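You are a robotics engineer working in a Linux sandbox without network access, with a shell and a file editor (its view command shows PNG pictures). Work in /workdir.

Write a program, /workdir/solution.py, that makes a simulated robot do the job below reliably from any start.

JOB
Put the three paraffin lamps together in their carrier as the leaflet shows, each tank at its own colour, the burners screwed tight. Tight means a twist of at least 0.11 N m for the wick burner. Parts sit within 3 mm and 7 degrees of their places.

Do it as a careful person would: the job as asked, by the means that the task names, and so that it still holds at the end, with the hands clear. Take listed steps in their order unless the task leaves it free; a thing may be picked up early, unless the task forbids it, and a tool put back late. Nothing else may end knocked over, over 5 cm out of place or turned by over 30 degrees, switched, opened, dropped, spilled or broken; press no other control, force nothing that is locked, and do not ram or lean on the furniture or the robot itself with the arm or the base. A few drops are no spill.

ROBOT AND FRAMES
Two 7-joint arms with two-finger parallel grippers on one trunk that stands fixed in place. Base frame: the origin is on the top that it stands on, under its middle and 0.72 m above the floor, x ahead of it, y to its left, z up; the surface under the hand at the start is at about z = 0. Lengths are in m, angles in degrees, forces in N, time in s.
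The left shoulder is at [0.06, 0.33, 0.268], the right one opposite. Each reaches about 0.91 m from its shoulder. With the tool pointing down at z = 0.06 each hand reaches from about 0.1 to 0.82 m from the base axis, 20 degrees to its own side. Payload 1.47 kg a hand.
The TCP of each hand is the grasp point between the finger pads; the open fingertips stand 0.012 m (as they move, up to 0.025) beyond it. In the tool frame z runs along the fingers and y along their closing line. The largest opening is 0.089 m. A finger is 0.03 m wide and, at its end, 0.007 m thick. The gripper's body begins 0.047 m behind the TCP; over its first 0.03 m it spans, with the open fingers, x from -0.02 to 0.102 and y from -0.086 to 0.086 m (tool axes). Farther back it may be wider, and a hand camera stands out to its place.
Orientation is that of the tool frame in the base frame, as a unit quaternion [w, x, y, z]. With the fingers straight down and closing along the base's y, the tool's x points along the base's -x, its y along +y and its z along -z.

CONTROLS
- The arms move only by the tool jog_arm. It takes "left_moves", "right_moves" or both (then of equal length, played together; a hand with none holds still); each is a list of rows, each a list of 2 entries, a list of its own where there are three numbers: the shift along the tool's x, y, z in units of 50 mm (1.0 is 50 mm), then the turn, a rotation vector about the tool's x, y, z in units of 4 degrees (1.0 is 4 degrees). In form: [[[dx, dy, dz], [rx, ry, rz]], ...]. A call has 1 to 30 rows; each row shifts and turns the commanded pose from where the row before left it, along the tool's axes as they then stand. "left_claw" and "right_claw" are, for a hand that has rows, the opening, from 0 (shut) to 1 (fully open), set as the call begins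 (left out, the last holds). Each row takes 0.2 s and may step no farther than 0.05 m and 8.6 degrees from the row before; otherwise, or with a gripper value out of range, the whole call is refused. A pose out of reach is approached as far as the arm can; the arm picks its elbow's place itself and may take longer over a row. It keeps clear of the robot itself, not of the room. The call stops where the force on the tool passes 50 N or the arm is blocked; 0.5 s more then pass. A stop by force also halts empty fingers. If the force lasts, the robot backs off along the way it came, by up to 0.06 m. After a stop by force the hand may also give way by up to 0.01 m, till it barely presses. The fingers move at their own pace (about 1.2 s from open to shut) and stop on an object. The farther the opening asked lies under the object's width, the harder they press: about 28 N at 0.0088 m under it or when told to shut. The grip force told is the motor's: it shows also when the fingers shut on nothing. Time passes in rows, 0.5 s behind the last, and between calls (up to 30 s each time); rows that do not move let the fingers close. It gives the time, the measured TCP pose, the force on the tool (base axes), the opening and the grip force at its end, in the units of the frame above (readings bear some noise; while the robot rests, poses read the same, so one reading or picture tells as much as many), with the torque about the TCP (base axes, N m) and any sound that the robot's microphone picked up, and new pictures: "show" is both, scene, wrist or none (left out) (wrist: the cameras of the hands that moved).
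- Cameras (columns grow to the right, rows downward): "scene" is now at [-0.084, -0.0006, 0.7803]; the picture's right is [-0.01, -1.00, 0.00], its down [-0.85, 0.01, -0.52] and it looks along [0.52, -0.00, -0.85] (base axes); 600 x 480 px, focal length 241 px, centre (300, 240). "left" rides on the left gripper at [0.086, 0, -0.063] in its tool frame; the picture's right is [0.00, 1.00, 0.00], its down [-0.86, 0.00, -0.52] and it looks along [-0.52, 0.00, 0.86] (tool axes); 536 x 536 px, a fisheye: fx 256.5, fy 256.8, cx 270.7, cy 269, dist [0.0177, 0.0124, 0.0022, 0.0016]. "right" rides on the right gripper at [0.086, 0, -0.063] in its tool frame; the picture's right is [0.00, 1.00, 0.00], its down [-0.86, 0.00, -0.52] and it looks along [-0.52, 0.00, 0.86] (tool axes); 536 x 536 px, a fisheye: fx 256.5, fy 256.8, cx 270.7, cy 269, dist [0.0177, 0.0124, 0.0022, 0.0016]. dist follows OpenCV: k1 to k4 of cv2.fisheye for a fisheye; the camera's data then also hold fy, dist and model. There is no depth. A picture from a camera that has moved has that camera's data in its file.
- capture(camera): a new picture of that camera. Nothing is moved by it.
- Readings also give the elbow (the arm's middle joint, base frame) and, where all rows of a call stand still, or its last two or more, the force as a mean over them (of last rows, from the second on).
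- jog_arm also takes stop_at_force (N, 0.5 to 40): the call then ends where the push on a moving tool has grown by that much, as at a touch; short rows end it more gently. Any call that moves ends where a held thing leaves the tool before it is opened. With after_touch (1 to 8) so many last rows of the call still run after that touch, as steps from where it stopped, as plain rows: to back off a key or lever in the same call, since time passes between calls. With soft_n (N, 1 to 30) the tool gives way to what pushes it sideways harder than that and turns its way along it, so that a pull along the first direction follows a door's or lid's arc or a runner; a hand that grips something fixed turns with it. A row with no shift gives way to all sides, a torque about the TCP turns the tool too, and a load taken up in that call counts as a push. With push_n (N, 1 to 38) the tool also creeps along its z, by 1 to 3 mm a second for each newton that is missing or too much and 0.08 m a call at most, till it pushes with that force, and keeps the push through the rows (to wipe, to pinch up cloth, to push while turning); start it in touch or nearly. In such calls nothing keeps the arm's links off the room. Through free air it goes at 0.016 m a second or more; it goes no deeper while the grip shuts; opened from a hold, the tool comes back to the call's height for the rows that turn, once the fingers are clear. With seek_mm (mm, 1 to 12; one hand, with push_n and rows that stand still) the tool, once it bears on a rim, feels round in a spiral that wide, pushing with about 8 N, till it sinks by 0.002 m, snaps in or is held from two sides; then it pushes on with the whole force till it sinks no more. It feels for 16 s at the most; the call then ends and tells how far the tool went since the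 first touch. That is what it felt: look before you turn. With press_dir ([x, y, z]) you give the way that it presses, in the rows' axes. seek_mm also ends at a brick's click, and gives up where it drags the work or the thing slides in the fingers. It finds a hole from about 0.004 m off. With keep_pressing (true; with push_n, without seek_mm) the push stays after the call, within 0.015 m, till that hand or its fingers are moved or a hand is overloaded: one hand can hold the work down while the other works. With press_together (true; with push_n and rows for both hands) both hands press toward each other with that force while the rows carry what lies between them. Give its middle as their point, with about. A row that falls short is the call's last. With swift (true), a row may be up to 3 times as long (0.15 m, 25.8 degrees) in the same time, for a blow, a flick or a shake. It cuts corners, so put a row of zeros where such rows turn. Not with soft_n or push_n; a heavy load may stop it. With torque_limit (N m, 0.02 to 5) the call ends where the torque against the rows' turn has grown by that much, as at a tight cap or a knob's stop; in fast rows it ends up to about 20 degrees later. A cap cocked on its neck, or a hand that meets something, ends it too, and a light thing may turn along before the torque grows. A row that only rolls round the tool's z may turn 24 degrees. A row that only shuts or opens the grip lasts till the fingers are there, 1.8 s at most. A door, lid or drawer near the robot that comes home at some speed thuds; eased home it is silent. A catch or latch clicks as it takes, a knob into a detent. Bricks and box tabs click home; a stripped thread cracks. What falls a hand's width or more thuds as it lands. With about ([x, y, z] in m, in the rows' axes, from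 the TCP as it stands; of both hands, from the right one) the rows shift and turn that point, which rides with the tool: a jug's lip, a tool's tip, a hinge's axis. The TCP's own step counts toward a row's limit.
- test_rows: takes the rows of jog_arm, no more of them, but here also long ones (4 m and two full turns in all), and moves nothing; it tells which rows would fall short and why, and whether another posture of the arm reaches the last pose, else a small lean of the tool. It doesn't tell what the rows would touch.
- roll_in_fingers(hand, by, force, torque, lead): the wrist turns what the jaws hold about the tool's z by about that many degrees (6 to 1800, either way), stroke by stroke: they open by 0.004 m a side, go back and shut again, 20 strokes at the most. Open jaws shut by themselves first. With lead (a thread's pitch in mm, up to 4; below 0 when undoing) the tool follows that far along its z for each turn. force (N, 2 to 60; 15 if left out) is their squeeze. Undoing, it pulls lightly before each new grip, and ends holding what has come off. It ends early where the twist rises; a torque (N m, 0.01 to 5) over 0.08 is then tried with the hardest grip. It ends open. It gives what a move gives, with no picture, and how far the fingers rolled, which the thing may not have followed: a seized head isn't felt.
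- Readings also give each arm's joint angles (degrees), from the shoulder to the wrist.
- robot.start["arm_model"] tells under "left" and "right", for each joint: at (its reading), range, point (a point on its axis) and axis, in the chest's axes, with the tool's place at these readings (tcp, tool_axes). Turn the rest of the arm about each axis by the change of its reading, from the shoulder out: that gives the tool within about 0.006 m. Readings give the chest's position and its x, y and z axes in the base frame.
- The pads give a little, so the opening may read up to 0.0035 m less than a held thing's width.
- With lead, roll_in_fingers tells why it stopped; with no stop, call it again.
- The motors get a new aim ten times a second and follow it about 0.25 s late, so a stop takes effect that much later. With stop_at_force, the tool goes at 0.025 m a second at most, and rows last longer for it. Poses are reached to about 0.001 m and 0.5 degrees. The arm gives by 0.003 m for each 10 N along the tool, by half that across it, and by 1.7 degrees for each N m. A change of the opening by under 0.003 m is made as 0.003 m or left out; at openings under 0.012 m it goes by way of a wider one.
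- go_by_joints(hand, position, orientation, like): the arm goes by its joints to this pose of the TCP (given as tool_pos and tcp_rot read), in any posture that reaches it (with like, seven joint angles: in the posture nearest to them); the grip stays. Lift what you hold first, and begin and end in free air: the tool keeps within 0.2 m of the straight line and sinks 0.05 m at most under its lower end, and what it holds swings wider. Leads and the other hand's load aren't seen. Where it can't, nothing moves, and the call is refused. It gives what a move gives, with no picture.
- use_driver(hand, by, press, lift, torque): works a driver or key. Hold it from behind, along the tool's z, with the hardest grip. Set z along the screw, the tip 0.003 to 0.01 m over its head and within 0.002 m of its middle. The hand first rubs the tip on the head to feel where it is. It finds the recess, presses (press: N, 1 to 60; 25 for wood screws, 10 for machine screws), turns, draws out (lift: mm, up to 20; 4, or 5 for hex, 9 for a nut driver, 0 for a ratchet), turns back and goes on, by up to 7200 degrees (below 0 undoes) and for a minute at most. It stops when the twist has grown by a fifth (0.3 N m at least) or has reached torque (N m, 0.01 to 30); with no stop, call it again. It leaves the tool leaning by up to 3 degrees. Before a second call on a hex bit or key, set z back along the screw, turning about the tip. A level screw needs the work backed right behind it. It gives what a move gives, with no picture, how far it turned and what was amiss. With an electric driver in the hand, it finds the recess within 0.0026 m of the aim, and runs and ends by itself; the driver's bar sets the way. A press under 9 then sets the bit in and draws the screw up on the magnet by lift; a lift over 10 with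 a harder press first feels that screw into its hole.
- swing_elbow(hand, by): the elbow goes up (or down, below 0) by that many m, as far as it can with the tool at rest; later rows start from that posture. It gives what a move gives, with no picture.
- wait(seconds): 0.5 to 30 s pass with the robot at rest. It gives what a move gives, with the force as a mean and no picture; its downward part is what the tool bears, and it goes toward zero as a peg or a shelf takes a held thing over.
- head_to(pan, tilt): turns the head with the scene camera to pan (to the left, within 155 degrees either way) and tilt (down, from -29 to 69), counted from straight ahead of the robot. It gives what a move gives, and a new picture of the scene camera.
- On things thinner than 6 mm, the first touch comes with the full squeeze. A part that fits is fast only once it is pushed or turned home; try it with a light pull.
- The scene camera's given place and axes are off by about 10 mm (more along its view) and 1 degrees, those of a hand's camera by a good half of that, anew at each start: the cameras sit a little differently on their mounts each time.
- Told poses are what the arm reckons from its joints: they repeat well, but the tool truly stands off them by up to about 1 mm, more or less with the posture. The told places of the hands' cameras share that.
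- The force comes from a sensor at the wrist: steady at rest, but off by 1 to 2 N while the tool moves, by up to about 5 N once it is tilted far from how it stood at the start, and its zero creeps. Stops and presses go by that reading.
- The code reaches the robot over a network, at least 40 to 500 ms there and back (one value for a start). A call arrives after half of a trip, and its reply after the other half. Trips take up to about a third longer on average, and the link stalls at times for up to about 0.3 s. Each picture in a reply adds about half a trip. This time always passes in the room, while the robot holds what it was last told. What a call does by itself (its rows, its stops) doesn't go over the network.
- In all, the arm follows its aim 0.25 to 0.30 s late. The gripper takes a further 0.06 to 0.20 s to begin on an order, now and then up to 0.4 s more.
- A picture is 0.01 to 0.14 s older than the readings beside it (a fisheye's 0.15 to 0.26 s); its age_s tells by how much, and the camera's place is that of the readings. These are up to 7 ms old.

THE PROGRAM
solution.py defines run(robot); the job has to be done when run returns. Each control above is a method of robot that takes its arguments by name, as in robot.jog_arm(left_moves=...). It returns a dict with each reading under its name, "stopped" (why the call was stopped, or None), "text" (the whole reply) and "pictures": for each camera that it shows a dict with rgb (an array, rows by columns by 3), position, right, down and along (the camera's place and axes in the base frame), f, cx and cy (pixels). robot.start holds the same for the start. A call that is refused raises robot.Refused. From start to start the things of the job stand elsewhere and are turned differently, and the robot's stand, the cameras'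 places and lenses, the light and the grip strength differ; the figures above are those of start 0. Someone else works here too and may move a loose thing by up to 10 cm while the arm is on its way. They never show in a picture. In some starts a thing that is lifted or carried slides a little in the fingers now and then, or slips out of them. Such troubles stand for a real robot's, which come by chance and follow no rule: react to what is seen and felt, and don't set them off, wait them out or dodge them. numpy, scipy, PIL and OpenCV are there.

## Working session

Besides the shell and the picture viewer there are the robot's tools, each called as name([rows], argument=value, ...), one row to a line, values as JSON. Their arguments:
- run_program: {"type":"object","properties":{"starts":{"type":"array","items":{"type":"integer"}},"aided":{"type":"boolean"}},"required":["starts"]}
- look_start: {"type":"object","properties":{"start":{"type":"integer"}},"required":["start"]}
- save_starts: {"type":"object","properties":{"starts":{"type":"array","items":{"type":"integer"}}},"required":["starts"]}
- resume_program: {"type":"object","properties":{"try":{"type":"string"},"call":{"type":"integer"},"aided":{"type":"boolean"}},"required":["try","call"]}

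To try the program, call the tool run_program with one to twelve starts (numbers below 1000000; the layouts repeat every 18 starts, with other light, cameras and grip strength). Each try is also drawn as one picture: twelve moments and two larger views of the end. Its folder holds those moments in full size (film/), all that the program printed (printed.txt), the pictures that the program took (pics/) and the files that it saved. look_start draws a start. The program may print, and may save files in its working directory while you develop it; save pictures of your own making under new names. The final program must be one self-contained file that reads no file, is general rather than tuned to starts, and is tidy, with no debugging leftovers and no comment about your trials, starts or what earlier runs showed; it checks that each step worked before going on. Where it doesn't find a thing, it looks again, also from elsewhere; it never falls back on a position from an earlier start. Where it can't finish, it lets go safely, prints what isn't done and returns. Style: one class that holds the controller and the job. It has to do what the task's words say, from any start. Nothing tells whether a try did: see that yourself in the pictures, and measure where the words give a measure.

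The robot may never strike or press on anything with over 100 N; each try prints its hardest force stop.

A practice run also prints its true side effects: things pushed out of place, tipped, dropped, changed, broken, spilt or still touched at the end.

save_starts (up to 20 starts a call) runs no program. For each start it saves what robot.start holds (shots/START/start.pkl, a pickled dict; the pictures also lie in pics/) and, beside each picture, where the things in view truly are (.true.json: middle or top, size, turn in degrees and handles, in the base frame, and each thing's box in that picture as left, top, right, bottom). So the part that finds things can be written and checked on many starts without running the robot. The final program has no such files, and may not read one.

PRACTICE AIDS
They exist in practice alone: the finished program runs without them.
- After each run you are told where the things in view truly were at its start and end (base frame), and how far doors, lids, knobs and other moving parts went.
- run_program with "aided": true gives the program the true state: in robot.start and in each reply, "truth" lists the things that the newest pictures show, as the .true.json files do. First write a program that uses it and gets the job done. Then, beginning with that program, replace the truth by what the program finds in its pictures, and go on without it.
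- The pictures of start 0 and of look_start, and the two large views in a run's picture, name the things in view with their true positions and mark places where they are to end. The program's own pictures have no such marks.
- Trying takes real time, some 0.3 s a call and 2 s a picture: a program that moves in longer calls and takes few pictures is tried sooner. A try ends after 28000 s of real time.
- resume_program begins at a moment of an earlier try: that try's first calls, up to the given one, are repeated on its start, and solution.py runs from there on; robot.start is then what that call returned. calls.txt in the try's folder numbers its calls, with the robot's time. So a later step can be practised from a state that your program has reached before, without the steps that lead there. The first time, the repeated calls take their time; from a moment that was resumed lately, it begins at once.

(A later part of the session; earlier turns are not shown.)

```bash
cd /workdir; cat src/e_job.py src/f_plan.py
```

```text
    # Looking around

    def look(self, hand, opening=None):
        """A view from where the hand is, once it has come to rest."""
        reply = self.set_opening(hand, 0 if self.held[hand] else opening, show="wrist")
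        view = self.make_view(hand, reply["pictures"][hand])
        if self.held[hand]:
            self.held[hand].pose = view.tool @ self.held[hand].grip
        return view

    def look_from(self, hand, poses, penalties=0.0, margin=0.012):
        """A list with the view from the most convenient of some tool poses, empty if none can be reached."""
        return [] if self.go_to_best(hand, poses, penalties, margin) is None else [self.look(hand)]

    def look_at(self, hand, point, away, eyes):
        """The same for a view of a point, from another side than the given eyes."""
        ways = [(yaw, pitch) for yaw in range(0, 360, 30) for pitch in (0, -20, 20)]
        poses = [shift(*point) @ turn("z", yaw) @ DOWNWARD @ turn("y", pitch) @ shift(-0.01, 0, -away) for yaw, pitch in ways]
        penalties = [abs(pitch) / 10 + sum(30 * np.exp(-(angle((pose @ CAMERA_MOUNT)[:3, 3] - point, eye - point) / 22) ** 2)
                                           for eye in eyes) for pose, (_, pitch) in zip(poses, ways)]
        return self.look_from(hand, poses, np.array(penalties))

    def overlook(self, hand, offset=0.0):
        """Views of the hand's side of the table from high up."""
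        side, views = 1 if hand == "left" else -1, []
        for x, y, yaw in ((0.02, 0.3, 90), (0.25, 0.38, 0), (0.1, 0.33, -90), (-0.02, 0.42, 180)):
            station = self.room.pose @ shift(x + offset, side * (y - offset), 0.29)
            views += self.look_from(hand, [station @ turn("z", side * yaw + more) @ DOWNWARD @ turn("y", pitch)
                                           for more in (0, -30, 30) for pitch in (0, 12)], margin=0.02)
        return views

    def locate_carrier(self, hand, views):
        """Find the carrier in these views, or else from high up."""
        for y in (0.0, 0.15, -0.15, 0.3, -0.3, None):
            pose = self.find_carrier(views)
            if pose is not None:
                return level(pose)
            if y is not None:
                views = self.look_from(hand, [shift(0.25, y, 0.33) @ turn("z", yaw) @ DOWNWARD for yaw in (0, 30, -30)])
        raise Stuck("the carrier can't be found")

    def calibrate(self, hand, views):
        """Look at the carrier's strips from all sides, and refine the camera's place with these and the given views."""
        close = []
        for yaws, back in (((0, 20, -20), (0.02, 0, 0.13)), ((90, 70, 110), (0, 0, 0.11)),
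                           ((180, 150, -150), (0.04, 0, 0.11)), ((-90, -70, -110), (0, 0, 0.11))):
            close += self.look_from(hand, [self.carrier.pose @ shift(-0.043, 0, 0.028) @ turn("z", yaw) @ DOWNWARD
                                           @ shift(*-np.array(back)) for yaw in yaws])
        self.carrier.pose = self.fit(self.carrier, self.carrier.pose, close + views, [10, 10, 0.01, 0.01, 0.01, 3],
                                     (30, 20, 12, 8, 5, 3, 2, 1, 1), calibrate=hand)
        for view in views:
            self.shade(view)
        return self.likeness(self.carrier, self.carrier.pose, close) > 0.55

    def survey(self):
        """Find the carrier, calibrate both cameras on it, and find what else is on the table."""
        views = [self.make_view(hand, self.robot.start["pictures"][hand]) for hand in HANDS]
        for hand in HANDS:
            if self.tool(hand)[2, 3] < 0.32:
                self.rise(hand, 0.33 - self.tool(hand)[2, 3])
        self.room.pose = self.carrier.pose = self.locate_carrier("left", views)
        leaflet = Record(kind="leaflet", pose=self.room.pose @ shift(0.133))
        self.things += [self.room, self.carrier, leaflet]
        too_near = -0.47 - (invert(self.room.pose) @ self.tool("right"))[1, 3]
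        if too_near > 0:
            self.glide("right", shift(*too_near * self.room.pose[:3, 1]) @ self.tool("right"))
        for hand in ("right", "left"):
            for _ in range(3):
                views += self.overlook(hand)
                views += self.look_from(hand, [self.carrier.pose @ shift(-0.043, 0, 0.028) @ turn("z", yaw) @ DOWNWARD
                                               @ turn("y", 15) @ shift(-0.03, 0, -0.27) for yaw in (0, 20, -20)])
                if self.calibrate(hand, [view for view in views if view.hand == hand]):
                    break
                self.correction[hand], views = np.eye(4), [view for view in views if view.hand != hand]
                self.carrier.pose = self.locate_carrier(hand, [])
            else:
                raise Stuck(f"the {hand} camera can't be calibrated")
            if np.linalg.norm((self.carrier.pose - self.room.pose)[:3, 3]) < 0.03:
                self.room.pose, leaflet.pose = self.carrier.pose, self.carrier.pose @ shift(0.133)
        leaflet.pose = self.best_fit(leaflet, [leaflet.pose], views, [10, 10, 0.1, 0.1, 2, 3], 15)[1]
        for board, hand in ((self.rack, "left"), (self.rail, "right")):
            for offset in (0.05, -0.1, None):
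                if self.locate_board(board, views) or offset is None:
                    break
                views += self.overlook(hand, offset)
        self.things += [self.rack, self.rail, *self.slotted_reflectors()]
        self.take_stock(views)
        self.unexplored = False

    def missing(self):
        """How many parts of each kind have no known whereabouts."""
        counts = {kind: sum(p.kind == kind for p in self.places) - sum(t.kind == kind for t in self.things) for kind in LOOKS}
        return {kind: count for kind, count in counts.items() if count > 0}

    def take_stock(self, views):
        """Note where the boards stand now, and which of the missing parts the views show."""
        for board in (self.rack, self.rail):
            self.locate_board(board, views)
        for kind, count in self.missing().items():
            self.things += self.find_parts(kind, views, 3 + count)[:count]

    def forget(self, part):
        self.things = [thing for thing in self.things if thing is not part]

    def search(self, hand, around=None):
        """Look for the missing parts: around a point first, then over the whole table."""
        views, self.unexplored = [], True
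        for _ in range(0 if around is None else 4):
            views += self.look_at(hand, np.r_[around[:2], 0.02], 0.2, [view.pose[:3, 3] for view in views])
            if len(views) > 1:
                self.take_stock(views)
            if not self.missing():
                break
        for looker, offset in itertools.product((hand, OTHER[hand]), (0.05, -0.1)):
            if self.missing():
                views = views[-4:] + self.overlook(looker, offset)
                self.take_stock(views)
        self.unexplored = False

    def loose_parts(self):
        taken = [place.part for place in self.places] + list(self.held.values())
        return [thing for thing in self.things if thing.kind in LOOKS and not any(thing is part for part in taken)]

    def has_gone(self, thing, view):
        pose = self.fit(thing, thing.pose, [view], [3, 3, 1, 2, 2, 3], (5, 3, 2))
        return self.likeness(thing, pose, [view], missed=0, granted=20) < 0.3

    def inspect(self, part, views):
        """Measure a part in close views and check on its neighbours. What is no longer in its place is looked for."""
        spot, slotted = middle(part), part.kind == "reflector" and tilt(part.pose) < 10
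        if slotted:
            self.identify_in_slot(part, views)
        else:
            self.identify(part, [part.pose, *resting_poses(part.kind, spot[:2], self.ground(spot))], views)
        there = part.likeness > 0.8 * LOOKS[part.kind].enough and (slotted or not self.has_gone(part, views[-1]))
        gone = [other for other in self.loose_parts() if other is not part and other.kind != "reflector"
                and np.linalg.norm(middle(other) - spot) < 0.17 and self.has_gone(other, views[-1])]
        for thing in gone + ([] if there else [part]):
            self.forget(thing)
            self.phantoms.append(thing)
        if gone or not there:
            self.search(views[-1].hand, middle(gone[0]) if there else spot)
        return there and not gone

    # Seats

    def place(self, step, paint):
        return next(place for place in self.places if (place.step, place.paint) == (step, paint))

    def base(self, place):
        return self.carrier if place.step == "tank" else self.place("tank", place.paint).part

    def seat(self, place):
        return level(self.base(place).pose) @ shift(y=POCKETS[place.paint] * (place.step == "tank")) @ STEPS[place.step].seat

    def relocate(self, thing, pose):
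        """Note a thing's new pose, and with it that of all that sits on it."""
        for place in self.places:
            if place.part and self.base(place) is thing:
                self.relocate(place.part, pose @ invert(thing.pose) @ place.part.pose)
        thing.pose = pose

    def measure_base(self, place, view):
        """Refine where the seat's base stands. Tells whether it is about where it was."""
        if self.has_gone(self.carrier, view):
            self.relocate(self.carrier, self.locate_carrier(view.hand, [view]))
            return False
        base = self.base(place)
        self.relocate(base, self.fit(base, base.pose, [view], [2, 2, 0.05, 0.01, 0.01, 1], (5, 3, 2, 1.5, 1, 1)))
        return True

    # Planning

    def hands_for(self, part):
        """Both hands, the nearer one first unless only the other is at work."""
        leftward = middle(part)[1] - self.room.pose[1, 3] + 0.15 * (int(self.is_parked("right")) - int(self.is_parked("left")))
        return HANDS if leftward > 0 else HANDS[::-1]

    def rate_taking(self, hand, part, tools, width):
        """The postures in which to hover before taking a part at each of these tool poses, and the costs."""
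        paths = [[tool @ shift(z=-HOVER), tool @ shift(z=-0.02), tool, shift(z=0.05) @ tool] for tool in tools]
        balls = np.vstack([gripper_balls(width + SPARE), gripper_balls(width)])
        postures, costs = self.rate(hand, paths, balls, self.surroundings(hand, [part]))
        for miss in self.misses:
            costs += 6 * np.exp(-np.sum(((np.array(tools) - miss) * [3, 3, 3, 30]) ** 2, (1, 2)))
        return postures[:, 0], costs

    def rate_setting(self, hand, part, grip, width, goals, entry):
        """The same for setting a held part down at each goal and each of its spins, with the tool poses."""
        tools = [goal @ spin @ grip for goal in goals for spin in spins(part.kind)]
        balls = np.vstack([gripper_balls(width + SPARE), gripper_balls(width)])
        paths = [[shift(z=entry + 0.02) @ tool, shift(z=0.003 * (tilt(goals[0]) > 45)) @ tool] for tool in tools]
        postures, costs = self.rate(hand, paths, balls, self.surroundings(hand, [part]), 0.0005)
        return postures[:, 0], costs, tools

    def stopovers(self, hand, part, lean):
        """Resting poses with this lean, on the bare table near a part, from which the hand can take it more easily."""
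        spots = FLOOR_PLAN[::14, ::14].reshape(-1, 2)
        over = np.c_[spots, np.full(len(spots), 0.065)]
        room, reach = distance(over, self.solids([part, self.room])), np.linalg.norm(spots - self.arms[hand].points[1, :2], axis=1)
        costs = np.linalg.norm(spots - middle(part)[:2], axis=1) + 2 * np.abs(reach - 0.38) - 6 * room
        inside = np.all([self.on_table(over + edge) for edge in 0.08 * np.r_[np.eye(3), -np.eye(3)]], 0)
        goals = [pose for i in [i for i in np.argsort(costs) if room[i] > 0.066 and inside[i]][:6]
                 for pose in resting_poses(part.kind, spots[i], 0) if abs(tilt(pose) - lean) < 1]
        pitch, chosen = max(lean - 40, 0), []
        for way in HOLDS[family(part.kind)]:
            if goals and way.pitches[0] >= 0:
                options = [grip for signed in {pitch, -pitch} for bite in way.bites[:2]
                           for grip in grips(part.kind, way, signed, bite)[::3]]
                costs = self.rate_taking(hand, part, [goal @ grip for goal in goals for grip in options], way.width)[1]
                costs = costs.reshape(len(goals), -1).min(1)
                chosen += [goals[i] for i in np.argsort(costs)[:4] if np.isfinite(costs[i])]
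        return chosen

    def plan_with(self, hand, part, goals, final, steepest=180):
        """The cheapest way for a hand to take a part so that it can be set at one of the goals."""
        step, best, lying = STEPS[family(part.kind)], Record(cost=np.inf), tilt(part.pose) > 30
        choices = [(abs(pitch) / 12 + way.cost + (2.5 if lying else 7) * (bite != BITES[0])
                    + 3 * (part.kind == "burner" and bool(pitch or bite[1])), way, pitch, bite)
                   for way in HOLDS[family(part.kind)] for pitch in range(-140, 141, 10) for bite in way.bites
                   if abs(pitch) <= min(way.pitches[not final], steepest)]
        for penalty, way, pitch, bite in sorted(choices, key=lambda choice: choice[0]):
            if best.cost < penalty + 4.5 or not goals:
                break
            options = grips(part.kind, way, pitch, bite)
            postures, costs = self.rate_taking(hand, part, [part.pose @ grip for grip in options], way.width)
            for i in np.argsort(costs)[:1 if step.spins > 2 else 2]:
                if penalty + costs[i] + 1 < best.cost:
                    cost = penalty + costs[i] + self.rate_setting(hand, part, options[i], way.width, goals, step.entry)[1].min()
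                    if cost < best.cost:
                        best = Record(cost=cost, hand=hand, grip=options[i], way=way, pitch=pitch, goals=goals, final=final,
                                      posture=postures[i], hover=part.pose @ options[i] @ shift(z=-HOVER))
        return best

    def plan(self, part, place, hands):
        """How to take a part to its seat or, where that can't be done in one go, to a stopover. None if there is no way."""
        leans = [lean for lean in LOOKS[part.kind].tilts[:2] if lean or part.kind != "burner"]
        for lean in [None] * (place is not None) + leans:
            best = Record(cost=np.inf)
            for hand in hands:
                if best.cost > 11:
                    goals = [self.seat(place)] if lean is None else self.stopovers(hand, part, lean)
                    plan = self.plan_with(hand, part, goals, lean is None)
                    plan.cost += 3 * (hand != hands[0])
                    best = min(best, plan, key=lambda plan: plan.cost)
            if np.isfinite(best.cost):
                return best
        return None

    def plan_push(self, hand, part):
        """The cheapest stroke of a hand's shut fingers that shoves a part toward free table."""
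        centre, others, paths, penalties = middle(part), self.solids([part, self.room]), [], []
        height = max(centre[2] - 0.004, corners(part)[:, 2].min() + 0.003)
        for yaw in range(0, 360, 20):
            frame = shift(*centre[:2], height) @ turn("z", yaw)
            track = apply(frame, [(x, 0, 0.01) for x in (0, 0.015, 0.03, 0.045, 0.06)])
            room, behind = distance(track, others), apply(invert(frame), corners(part))[:, 0].min() - 0.012
            if room.min() > min(room[0] - 0.003, 0.03) and self.on_table(apply(frame, [0.13, 0, 0])):
                for back, aside, roll in itertools.product((0, 25), (0, -30, 30), (90, -90)):
                    tool = (frame @ shift(behind, 0, 0.007 * bool(aside)) @ turn("y", -back) @ turn("x", aside)
                            @ turn("z", roll) @ DOWNWARD @ shift(z=-fingertip(0)))
                    paths.append([tool @ shift(z=-HOVER), tool, shift(*0.06 * frame[:3, 0]) @ tool])
                    penalties.append((back + abs(aside)) / 20 - 100 * room[-1])
        if not paths:
            return Record(cost=np.inf)
        postures, costs = self.rate(hand, paths, gripper_balls(0), self.surroundings(hand, [part]))
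        best = np.argmin(costs + penalties)
        return Record(cost=costs[best] + penalties[best], hand=hand, posture=postures[best, 0], path=paths[best])
```

```bash
cd /workdir; cat src/g_job.py
```

```text
    # Handling

    def push_aside(self, part):
        """Shove a part that can't be taken as it lies, and find it again."""
        in_holder = tilt(part.pose) < 30 and (part.kind in ("burner", "reflector") or part.pose[2, 3] > 0.012)
        plan = min((self.plan_push(hand, part) for hand in HANDS), key=lambda plan: plan.cost)
        if in_holder or not (np.isfinite(plan.cost) and self.park(OTHER[plan.hand])):
            return
        self.set_opening(plan.hand, 0)
        if self.travel(plan.hand, plan.posture):
            if self.glide(plan.hand, *plan.path[:2], stop_at_force=6):
                self.glide(plan.hand, plan.path[2], stop_at_force=6)
            self.glide(plan.hand, self.tool(plan.hand) @ shift(z=-HOVER))
            self.forget(part)
            self.search(plan.hand, middle(part) + (plan.path[2] - plan.path[1])[:3, 3])

    def approach(self, part, place):
        """Measure a part from two sides and bring an open hand over it. Gives the plan for it, or None."""
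        hands, views = self.hands_for(part), []
        plan, target = self.plan(part, place, hands), np.r_[middle(part)[:2], corners(part)[:, 2].max()]
        if plan is None:
            for _ in range(2):
                views += self.look_at(hands[0], target, 0.12, [view.pose[:3, 3] for view in views])
            if views and not self.inspect(part, views):
                return None
            plan = self.plan(part, place, hands)
        if plan is None or part.tries > 4 and tilt(part.pose) > 30:
            near = [other for other in self.loose_parts() if other is not part and other.kind != "reflector"
                    and np.linalg.norm((middle(other) - target)[:2]) < 0.07]
            if near and place and part.tries % 2:
                return self.install(near[part.tries // 2 % len(near)], None)
            return self.push_aside(part)
        hand = plan.hand
        if not self.park(OTHER[hand]):
            return None
        views = self.look_at(hand, target, 0.07, [(plan.hover @ CAMERA_MOUNT)[:3, 3]])
        for _ in range(3):
            if not self.travel(hand, plan.posture):
                self.misses.append(part.pose @ plan.grip)
                return None
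            views.append(self.look(hand, plan.way.width + SPARE))
            plan = self.inspect(part, views) and self.plan(part, place, (hand,))
            if not plan:
                return None
            if (np.abs(plan.posture - self.joints(hand)).max() < 0.5 and abs(self.opening(hand) - plan.way.width - SPARE) < 0.004
                    and np.linalg.norm((plan.hover - self.tool(hand))[:3, 3]) < 0.015):
                return plan
        return None

    def grasp(self, part, plan):
        """Go down on a part and shut the fingers. If they don't find it, they open and come back."""
        hand, width, goal = plan.hand, plan.way.width, part.pose @ plan.grip
        self.glide(hand, goal @ shift(z=0.01 - HOVER), shift(z=-plan.way.press) @ goal, stop_at_force=8)
        if np.linalg.norm((self.tool(hand) - goal)[:3, 3]) < 0.003 + plan.way.press:
            self.set_opening(hand, 0)
            if abs(self.opening(hand) - width) < min(0.004, 0.5 * width):
                miss = invert(self.tool(hand)) @ goal
                pitch = Rotation.from_matrix(miss[:3, :3]).as_rotvec()[1]
                part.grip = nudge([miss[0, 3], 0, miss[2, 3], 0, pitch, 0]) @ invert(plan.grip)
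                part.width, self.held[hand] = self.opening(hand), part
                return True
            self.set_opening(hand, width + SPARE)
        self.glide(hand, plan.hover)
        self.misses.append(goal)
        return False

    def is_holding(self, hand):
        """Whether the part is still between the fingers. A stop may have halted them, so then they are told again to shut."""
        if self.reading["stopped"]:
            self.set_opening(hand, 0)
        return self.opening(hand) > 0.5 * self.held[hand].width

    def has_lost(self, hand):
        """Whether the part has left the fingers. If so, it is looked for."""
        if self.is_holding(hand):
            return False
        self.forget(self.held[hand])
        self.held[hand] = None
        self.set_opening(hand, 0.06)
        self.search(hand, self.tool(hand)[:3, 3])
        return True

    def release(self, hand):
        """Open the fingers and go straight up."""
        part, self.held[hand] = self.held[hand], None
        part.pose = self.tool(hand) @ part.grip
        if self.opening(hand) < part.width + 0.006:
            self.set_opening(hand, part.width + SPARE)
        self.rise(hand, HOVER)

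    def carry(self, hand, goals, entry):
        """Take the held part to hover over one of the goals. Gives the goal that it hovers over, or None."""
        part = self.held[hand]
        foot = (self.tool(hand) @ part.grip)[2, 3]
        self.rise(hand, max(0.05, goals[0][2, 3] + entry + 0.025 - foot))
        postures, costs, tools = self.rate_setting(hand, part, invert(part.grip), part.width, goals, entry)
        for i in np.argsort(costs)[:4]:
            if self.is_holding(hand) and np.isfinite(costs[i]) and self.travel(hand, postures[i]):
                return tools[i] @ part.grip
        return None

    def measure_held(self, view):
        """Refine how the part sits in the fingers, where it may have slid or, less often, swung."""
        part, pivot = self.held[view.hand], view.tool @ shift(z=0.015)
        if part.width > 0.005:
            slid = self.fit(part, part.pose, [view], [3, 0.3, 3, 0.05, 0.4, 0.3], (7, 5, 3, 2, 1.5, 1), pivot)
            swung = [self.fit(part, pivot @ turn("y", pitch) @ invert(pivot) @ part.pose, [view], [3, 0.3, 3, 2, 6, 2],
                              (7, 5, 3, 2, 1.5, 1), pivot) for pitch in (-20, -10, 0, 10, 20)]
            fits = [(self.likeness(part, pose, [view]) - 0.12 * (pose is not slid), pose) for pose in (slid, *swung)]
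            likeness, pose = max(fits, key=lambda fit: fit[0])
            if likeness > 0.15:
                part.pose, part.grip = pose, invert(view.tool) @ pose

    def lower(self, hand, goal, entry, push):
        """Let the held part slowly down until it touches. Gives how far it then stands above the goal, or None."""
        part = self.held[hand]
        tool = goal @ invert(part.grip)
        self.glide(hand, shift(z=entry + 0.007) @ tool)
        if self.glide(hand, shift(z=entry + 0.005) @ tool, shift(z=-0.008) @ tool, step=0.0013, stop_at_force=push):
            return None
        return (self.tool(hand) @ part.grip)[2, 3] - goal[2, 3]

    def insert(self, hand, place, spin):
        """Set the held part into its seat. Whenever it lands on the rim, look again and aim a step farther along a spiral."""
        step, part = STEPS[place.step], self.held[hand]
        stride = (0.0003, 0.002) if part.kind == "reflector" else 0.0007
        for _ in range(6):
            view = self.look(hand)
            if not (self.is_holding(hand) and self.measure_base(place, view)):
                return False
            self.measure_held(view)
            if tilt(part.pose) > 8:
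                return False
            aside = math.sqrt(place.bumps % 18) * turn("z", 137.5 * place.bumps)[:2, 0] * stride
            gap = self.lower(hand, self.seat(place) @ shift(*aside) @ spin, step.entry, step.push)
            if gap is not None and gap < step.slack:
                place.bumps = 0
                return self.is_holding(hand)
            place.bumps += 1
            self.rise(hand, self.seat(place)[2, 3] + step.entry + 0.015 - (self.tool(hand) @ part.grip)[2, 3])
        return False

    def screw(self, hand, place):
        """Turn the held burner until it is tight. If it binds too early it isn't on its thread, and is turned back."""
        for _ in range(4):
            reply = self.command("roll_in_fingers", hand=hand, by=1500, force=20, torque=TIGHTENING, lead=2.0)
            place.turned += reply["fingers rolled"]
            if "rose to the torque" in reply["text"]:
                if place.turned > THREAD_DEGREES:
                    return True
                self.command("roll_in_fingers", hand=hand, by=-place.turned - 90, force=20, lead=-2.0)
                place.turned = 0.0
        return False

    def is_seated(self, place, part, view):
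        """Whether a part that has been let go sits in its seat. It is measured anew if it doesn't seem to."""
        seat = self.seat(place)
        spin = max(spins(part.kind), key=lambda spin: (seat @ spin)[:3, 0] @ part.pose[:3, 0])
        part.pose = self.fit(part, seat @ spin, [view], [1.5, 1.5, 0.3, 0.5, 0.5, 1], (4, 3, 2, 1.5, 1))
        if is_at(part, seat) and not self.has_gone(part, view):
            return True
        views = [view] + self.look_at(view.hand, middle(part), 0.1, [view.pose[:3, 3]])
        return self.inspect(part, views) and self.measure_base(place, views[-1]) and is_at(part, self.seat(place))

    def finish(self, hand, place):
        """Let go of a part that has gone into its seat. A burner is screwed down first if the hand is square over it."""
        part, seat = self.held[hand], self.seat(place)
        if part.kind == "burner":
            over = invert(seat) @ self.tool(hand)
            square = np.linalg.norm(over[:2, 3]) < 0.002 and over[2, 3] < 0.066 and angle(over[:3, 2], -UP) < 2
            place.done = square and self.screw(hand, place)
        self.release(hand)
        if part.kind in ("burner", "reflector"):
            place.part, part.pose = part, seat
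            place.done = place.done or part.kind == "reflector"
        elif self.is_seated(place, part, self.look(hand)):
            place.part, place.done = part, True

    def put_down(self, hand, goals):
        """Set the held part down at one of the goals, or else right below the hand."""
        part = self.held[hand]
        goal = self.carry(hand, goals, 0.03) if goals else None
        if self.has_lost(hand):
            return
        self.measure_held(self.look(hand))
        if goal is None:
            goal = shift(z=self.ground(middle(part)) - corners(part)[:, 2].min()) @ part.pose
        self.lower(hand, goal, 0.03 if part.kind in ("burner", "reflector") else 0.005, 4)
        self.release(hand)

    # The job

    def install(self, part, place):
        """One try at bringing a part into its place, or at least nearer to that. Without a place it is set aside."""
        plan = self.approach(part, place)
        if plan is None or not self.grasp(part, plan):
            return
        hand, origin = plan.hand, part.pose
        if not plan.final:
            return self.put_down(hand, plan.goals)
        for _ in range(3):
            goal = self.carry(hand, [self.seat(place)], STEPS[place.step].entry)
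            if goal is not None and self.insert(hand, place, invert(self.seat(place)) @ goal):
                return self.finish(hand, place)
            if self.has_lost(hand):
                return
        self.put_down(hand, [origin])

    def retake(self, place):
        """Take a seated part again from above: a burner to screw it down, a reflector by its top to set it upright.

        If the fingers keep missing it, it counts as loose again.
        """
        part, is_burner = place.part, place.step == "burner"
        place.retakes += 1
        part.pose = self.seat(place) @ shift(z=0.003 if is_burner else 0.018)
        for hand in self.hands_for(part):
            plan = self.plan_with(hand, part, [part.pose], True, 0 if is_burner else 20)
            if np.isfinite(plan.cost) and self.park(OTHER[hand]) and self.travel(hand, plan.posture):
                view = self.look(hand, plan.way.width + SPARE * (1 if is_burner else 2.3))
                if self.measure_base(place, view) and self.grasp(part, plan):
                    if not is_burner:
                        self.lower(hand, part.pose, -0.003, STEPS[place.step].push)
                    self.finish(hand, place)
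                elif place.retakes > 1:
                    place.part, part.pose = None, self.seat(place)
                return

    def review_reflectors(self):
        """Look down on each reflector. One that has tipped is to be set upright, for which its chimney has to come off."""
        for place in sorted(self.places, key=lambda place: place.retakes):
            if place.step == "reflector" and place.retakes < RETAKES:
                eye = self.seat(place) @ shift(z=0.25)
                poses = [eye @ turn("z", yaw) @ DOWNWARD @ turn("y", pitch) @ shift(*-CAMERA_MOUNT[:3, 3])
                         for yaw in range(0, 360, 30) for pitch in (0, 20)]
                for view in self.look_from(self.hands_for(place.part)[0], poses):
                    if self.measure_base(place, view) and not self.stands_upright(self.seat(place), view):
                        place.done = False
                        self.take_off(self.place("chimney", place.paint))

    def take_off(self, place):
        """Set a seated part aside."""
        part, place.part, place.done = place.part, None, False
        for _ in range(3):
            if any(part is other for other in self.loose_parts()) and is_at(part, self.seat(place), 0.01):
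                self.install(part, None)

    def do_step(self, step):
        """Fill the three places of a step."""
        for _ in range(18):
            places = [place for place in self.places if place.step == step and not place.done]
            pairs = [(part, place) for part in self.loose_parts() for place in places if place.kind == part.kind]
            seated = [place for place in places if place.part]
            if not places:
                return
            if seated and seated[0].retakes < RETAKES:
                self.retake(seated[0])
            elif seated:
                seated[0].done = step == "reflector"
            elif pairs:
                part, place = min(pairs, key=lambda pair: self.urgency(*pair))
                part.tries += 1
                self.install(part, place)
            else:
                self.search("left" if step in ("tank", "burner") else "right")
                if all(family(part.kind) != step for part in self.loose_parts()):
                    raise Stuck(f"a {step} can't be found")
        if any(place.step == step and not place.done for place in self.places):
            raise Stuck(f"a {step} can't be put in")

    def urgency(self, part, place):
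        """A rank for taking this part to this place next, the lowest first: tall parts, and places far from the parts."""
        if is_at(part, self.seat(place), 0.01, 20):
            return part.tries - 3
        leftward = middle(part)[1] - self.room.pose[1, 3]
        return part.tries + np.sign(leftward) * POCKETS[place.paint] - corners(part)[:, 2].max() + 0.1 * abs(leftward)

    def undone(self):
        return [place for place in self.places if not place.done]

    def run(self):
        try:
            self.survey()
            while self.undone():
                step = self.undone()[0].step
                self.do_step(step)
                if step in ("reflector", "chimney"):
                    self.review_reflectors()
        except (Stuck, self.robot.Refused) as problem:
            print("Giving up:", problem)
        for hand in HANDS:
            with contextlib.suppress(self.robot.Refused):
                if self.held[hand]:
                    self.put_down(hand, [])
                self.park(hand)
        left = [f"{place.step} of the {place.paint} lamp" for place in self.undone()]
        print("Not done: " + ", ".join(left) if left else "The three lamps are put together.")
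```

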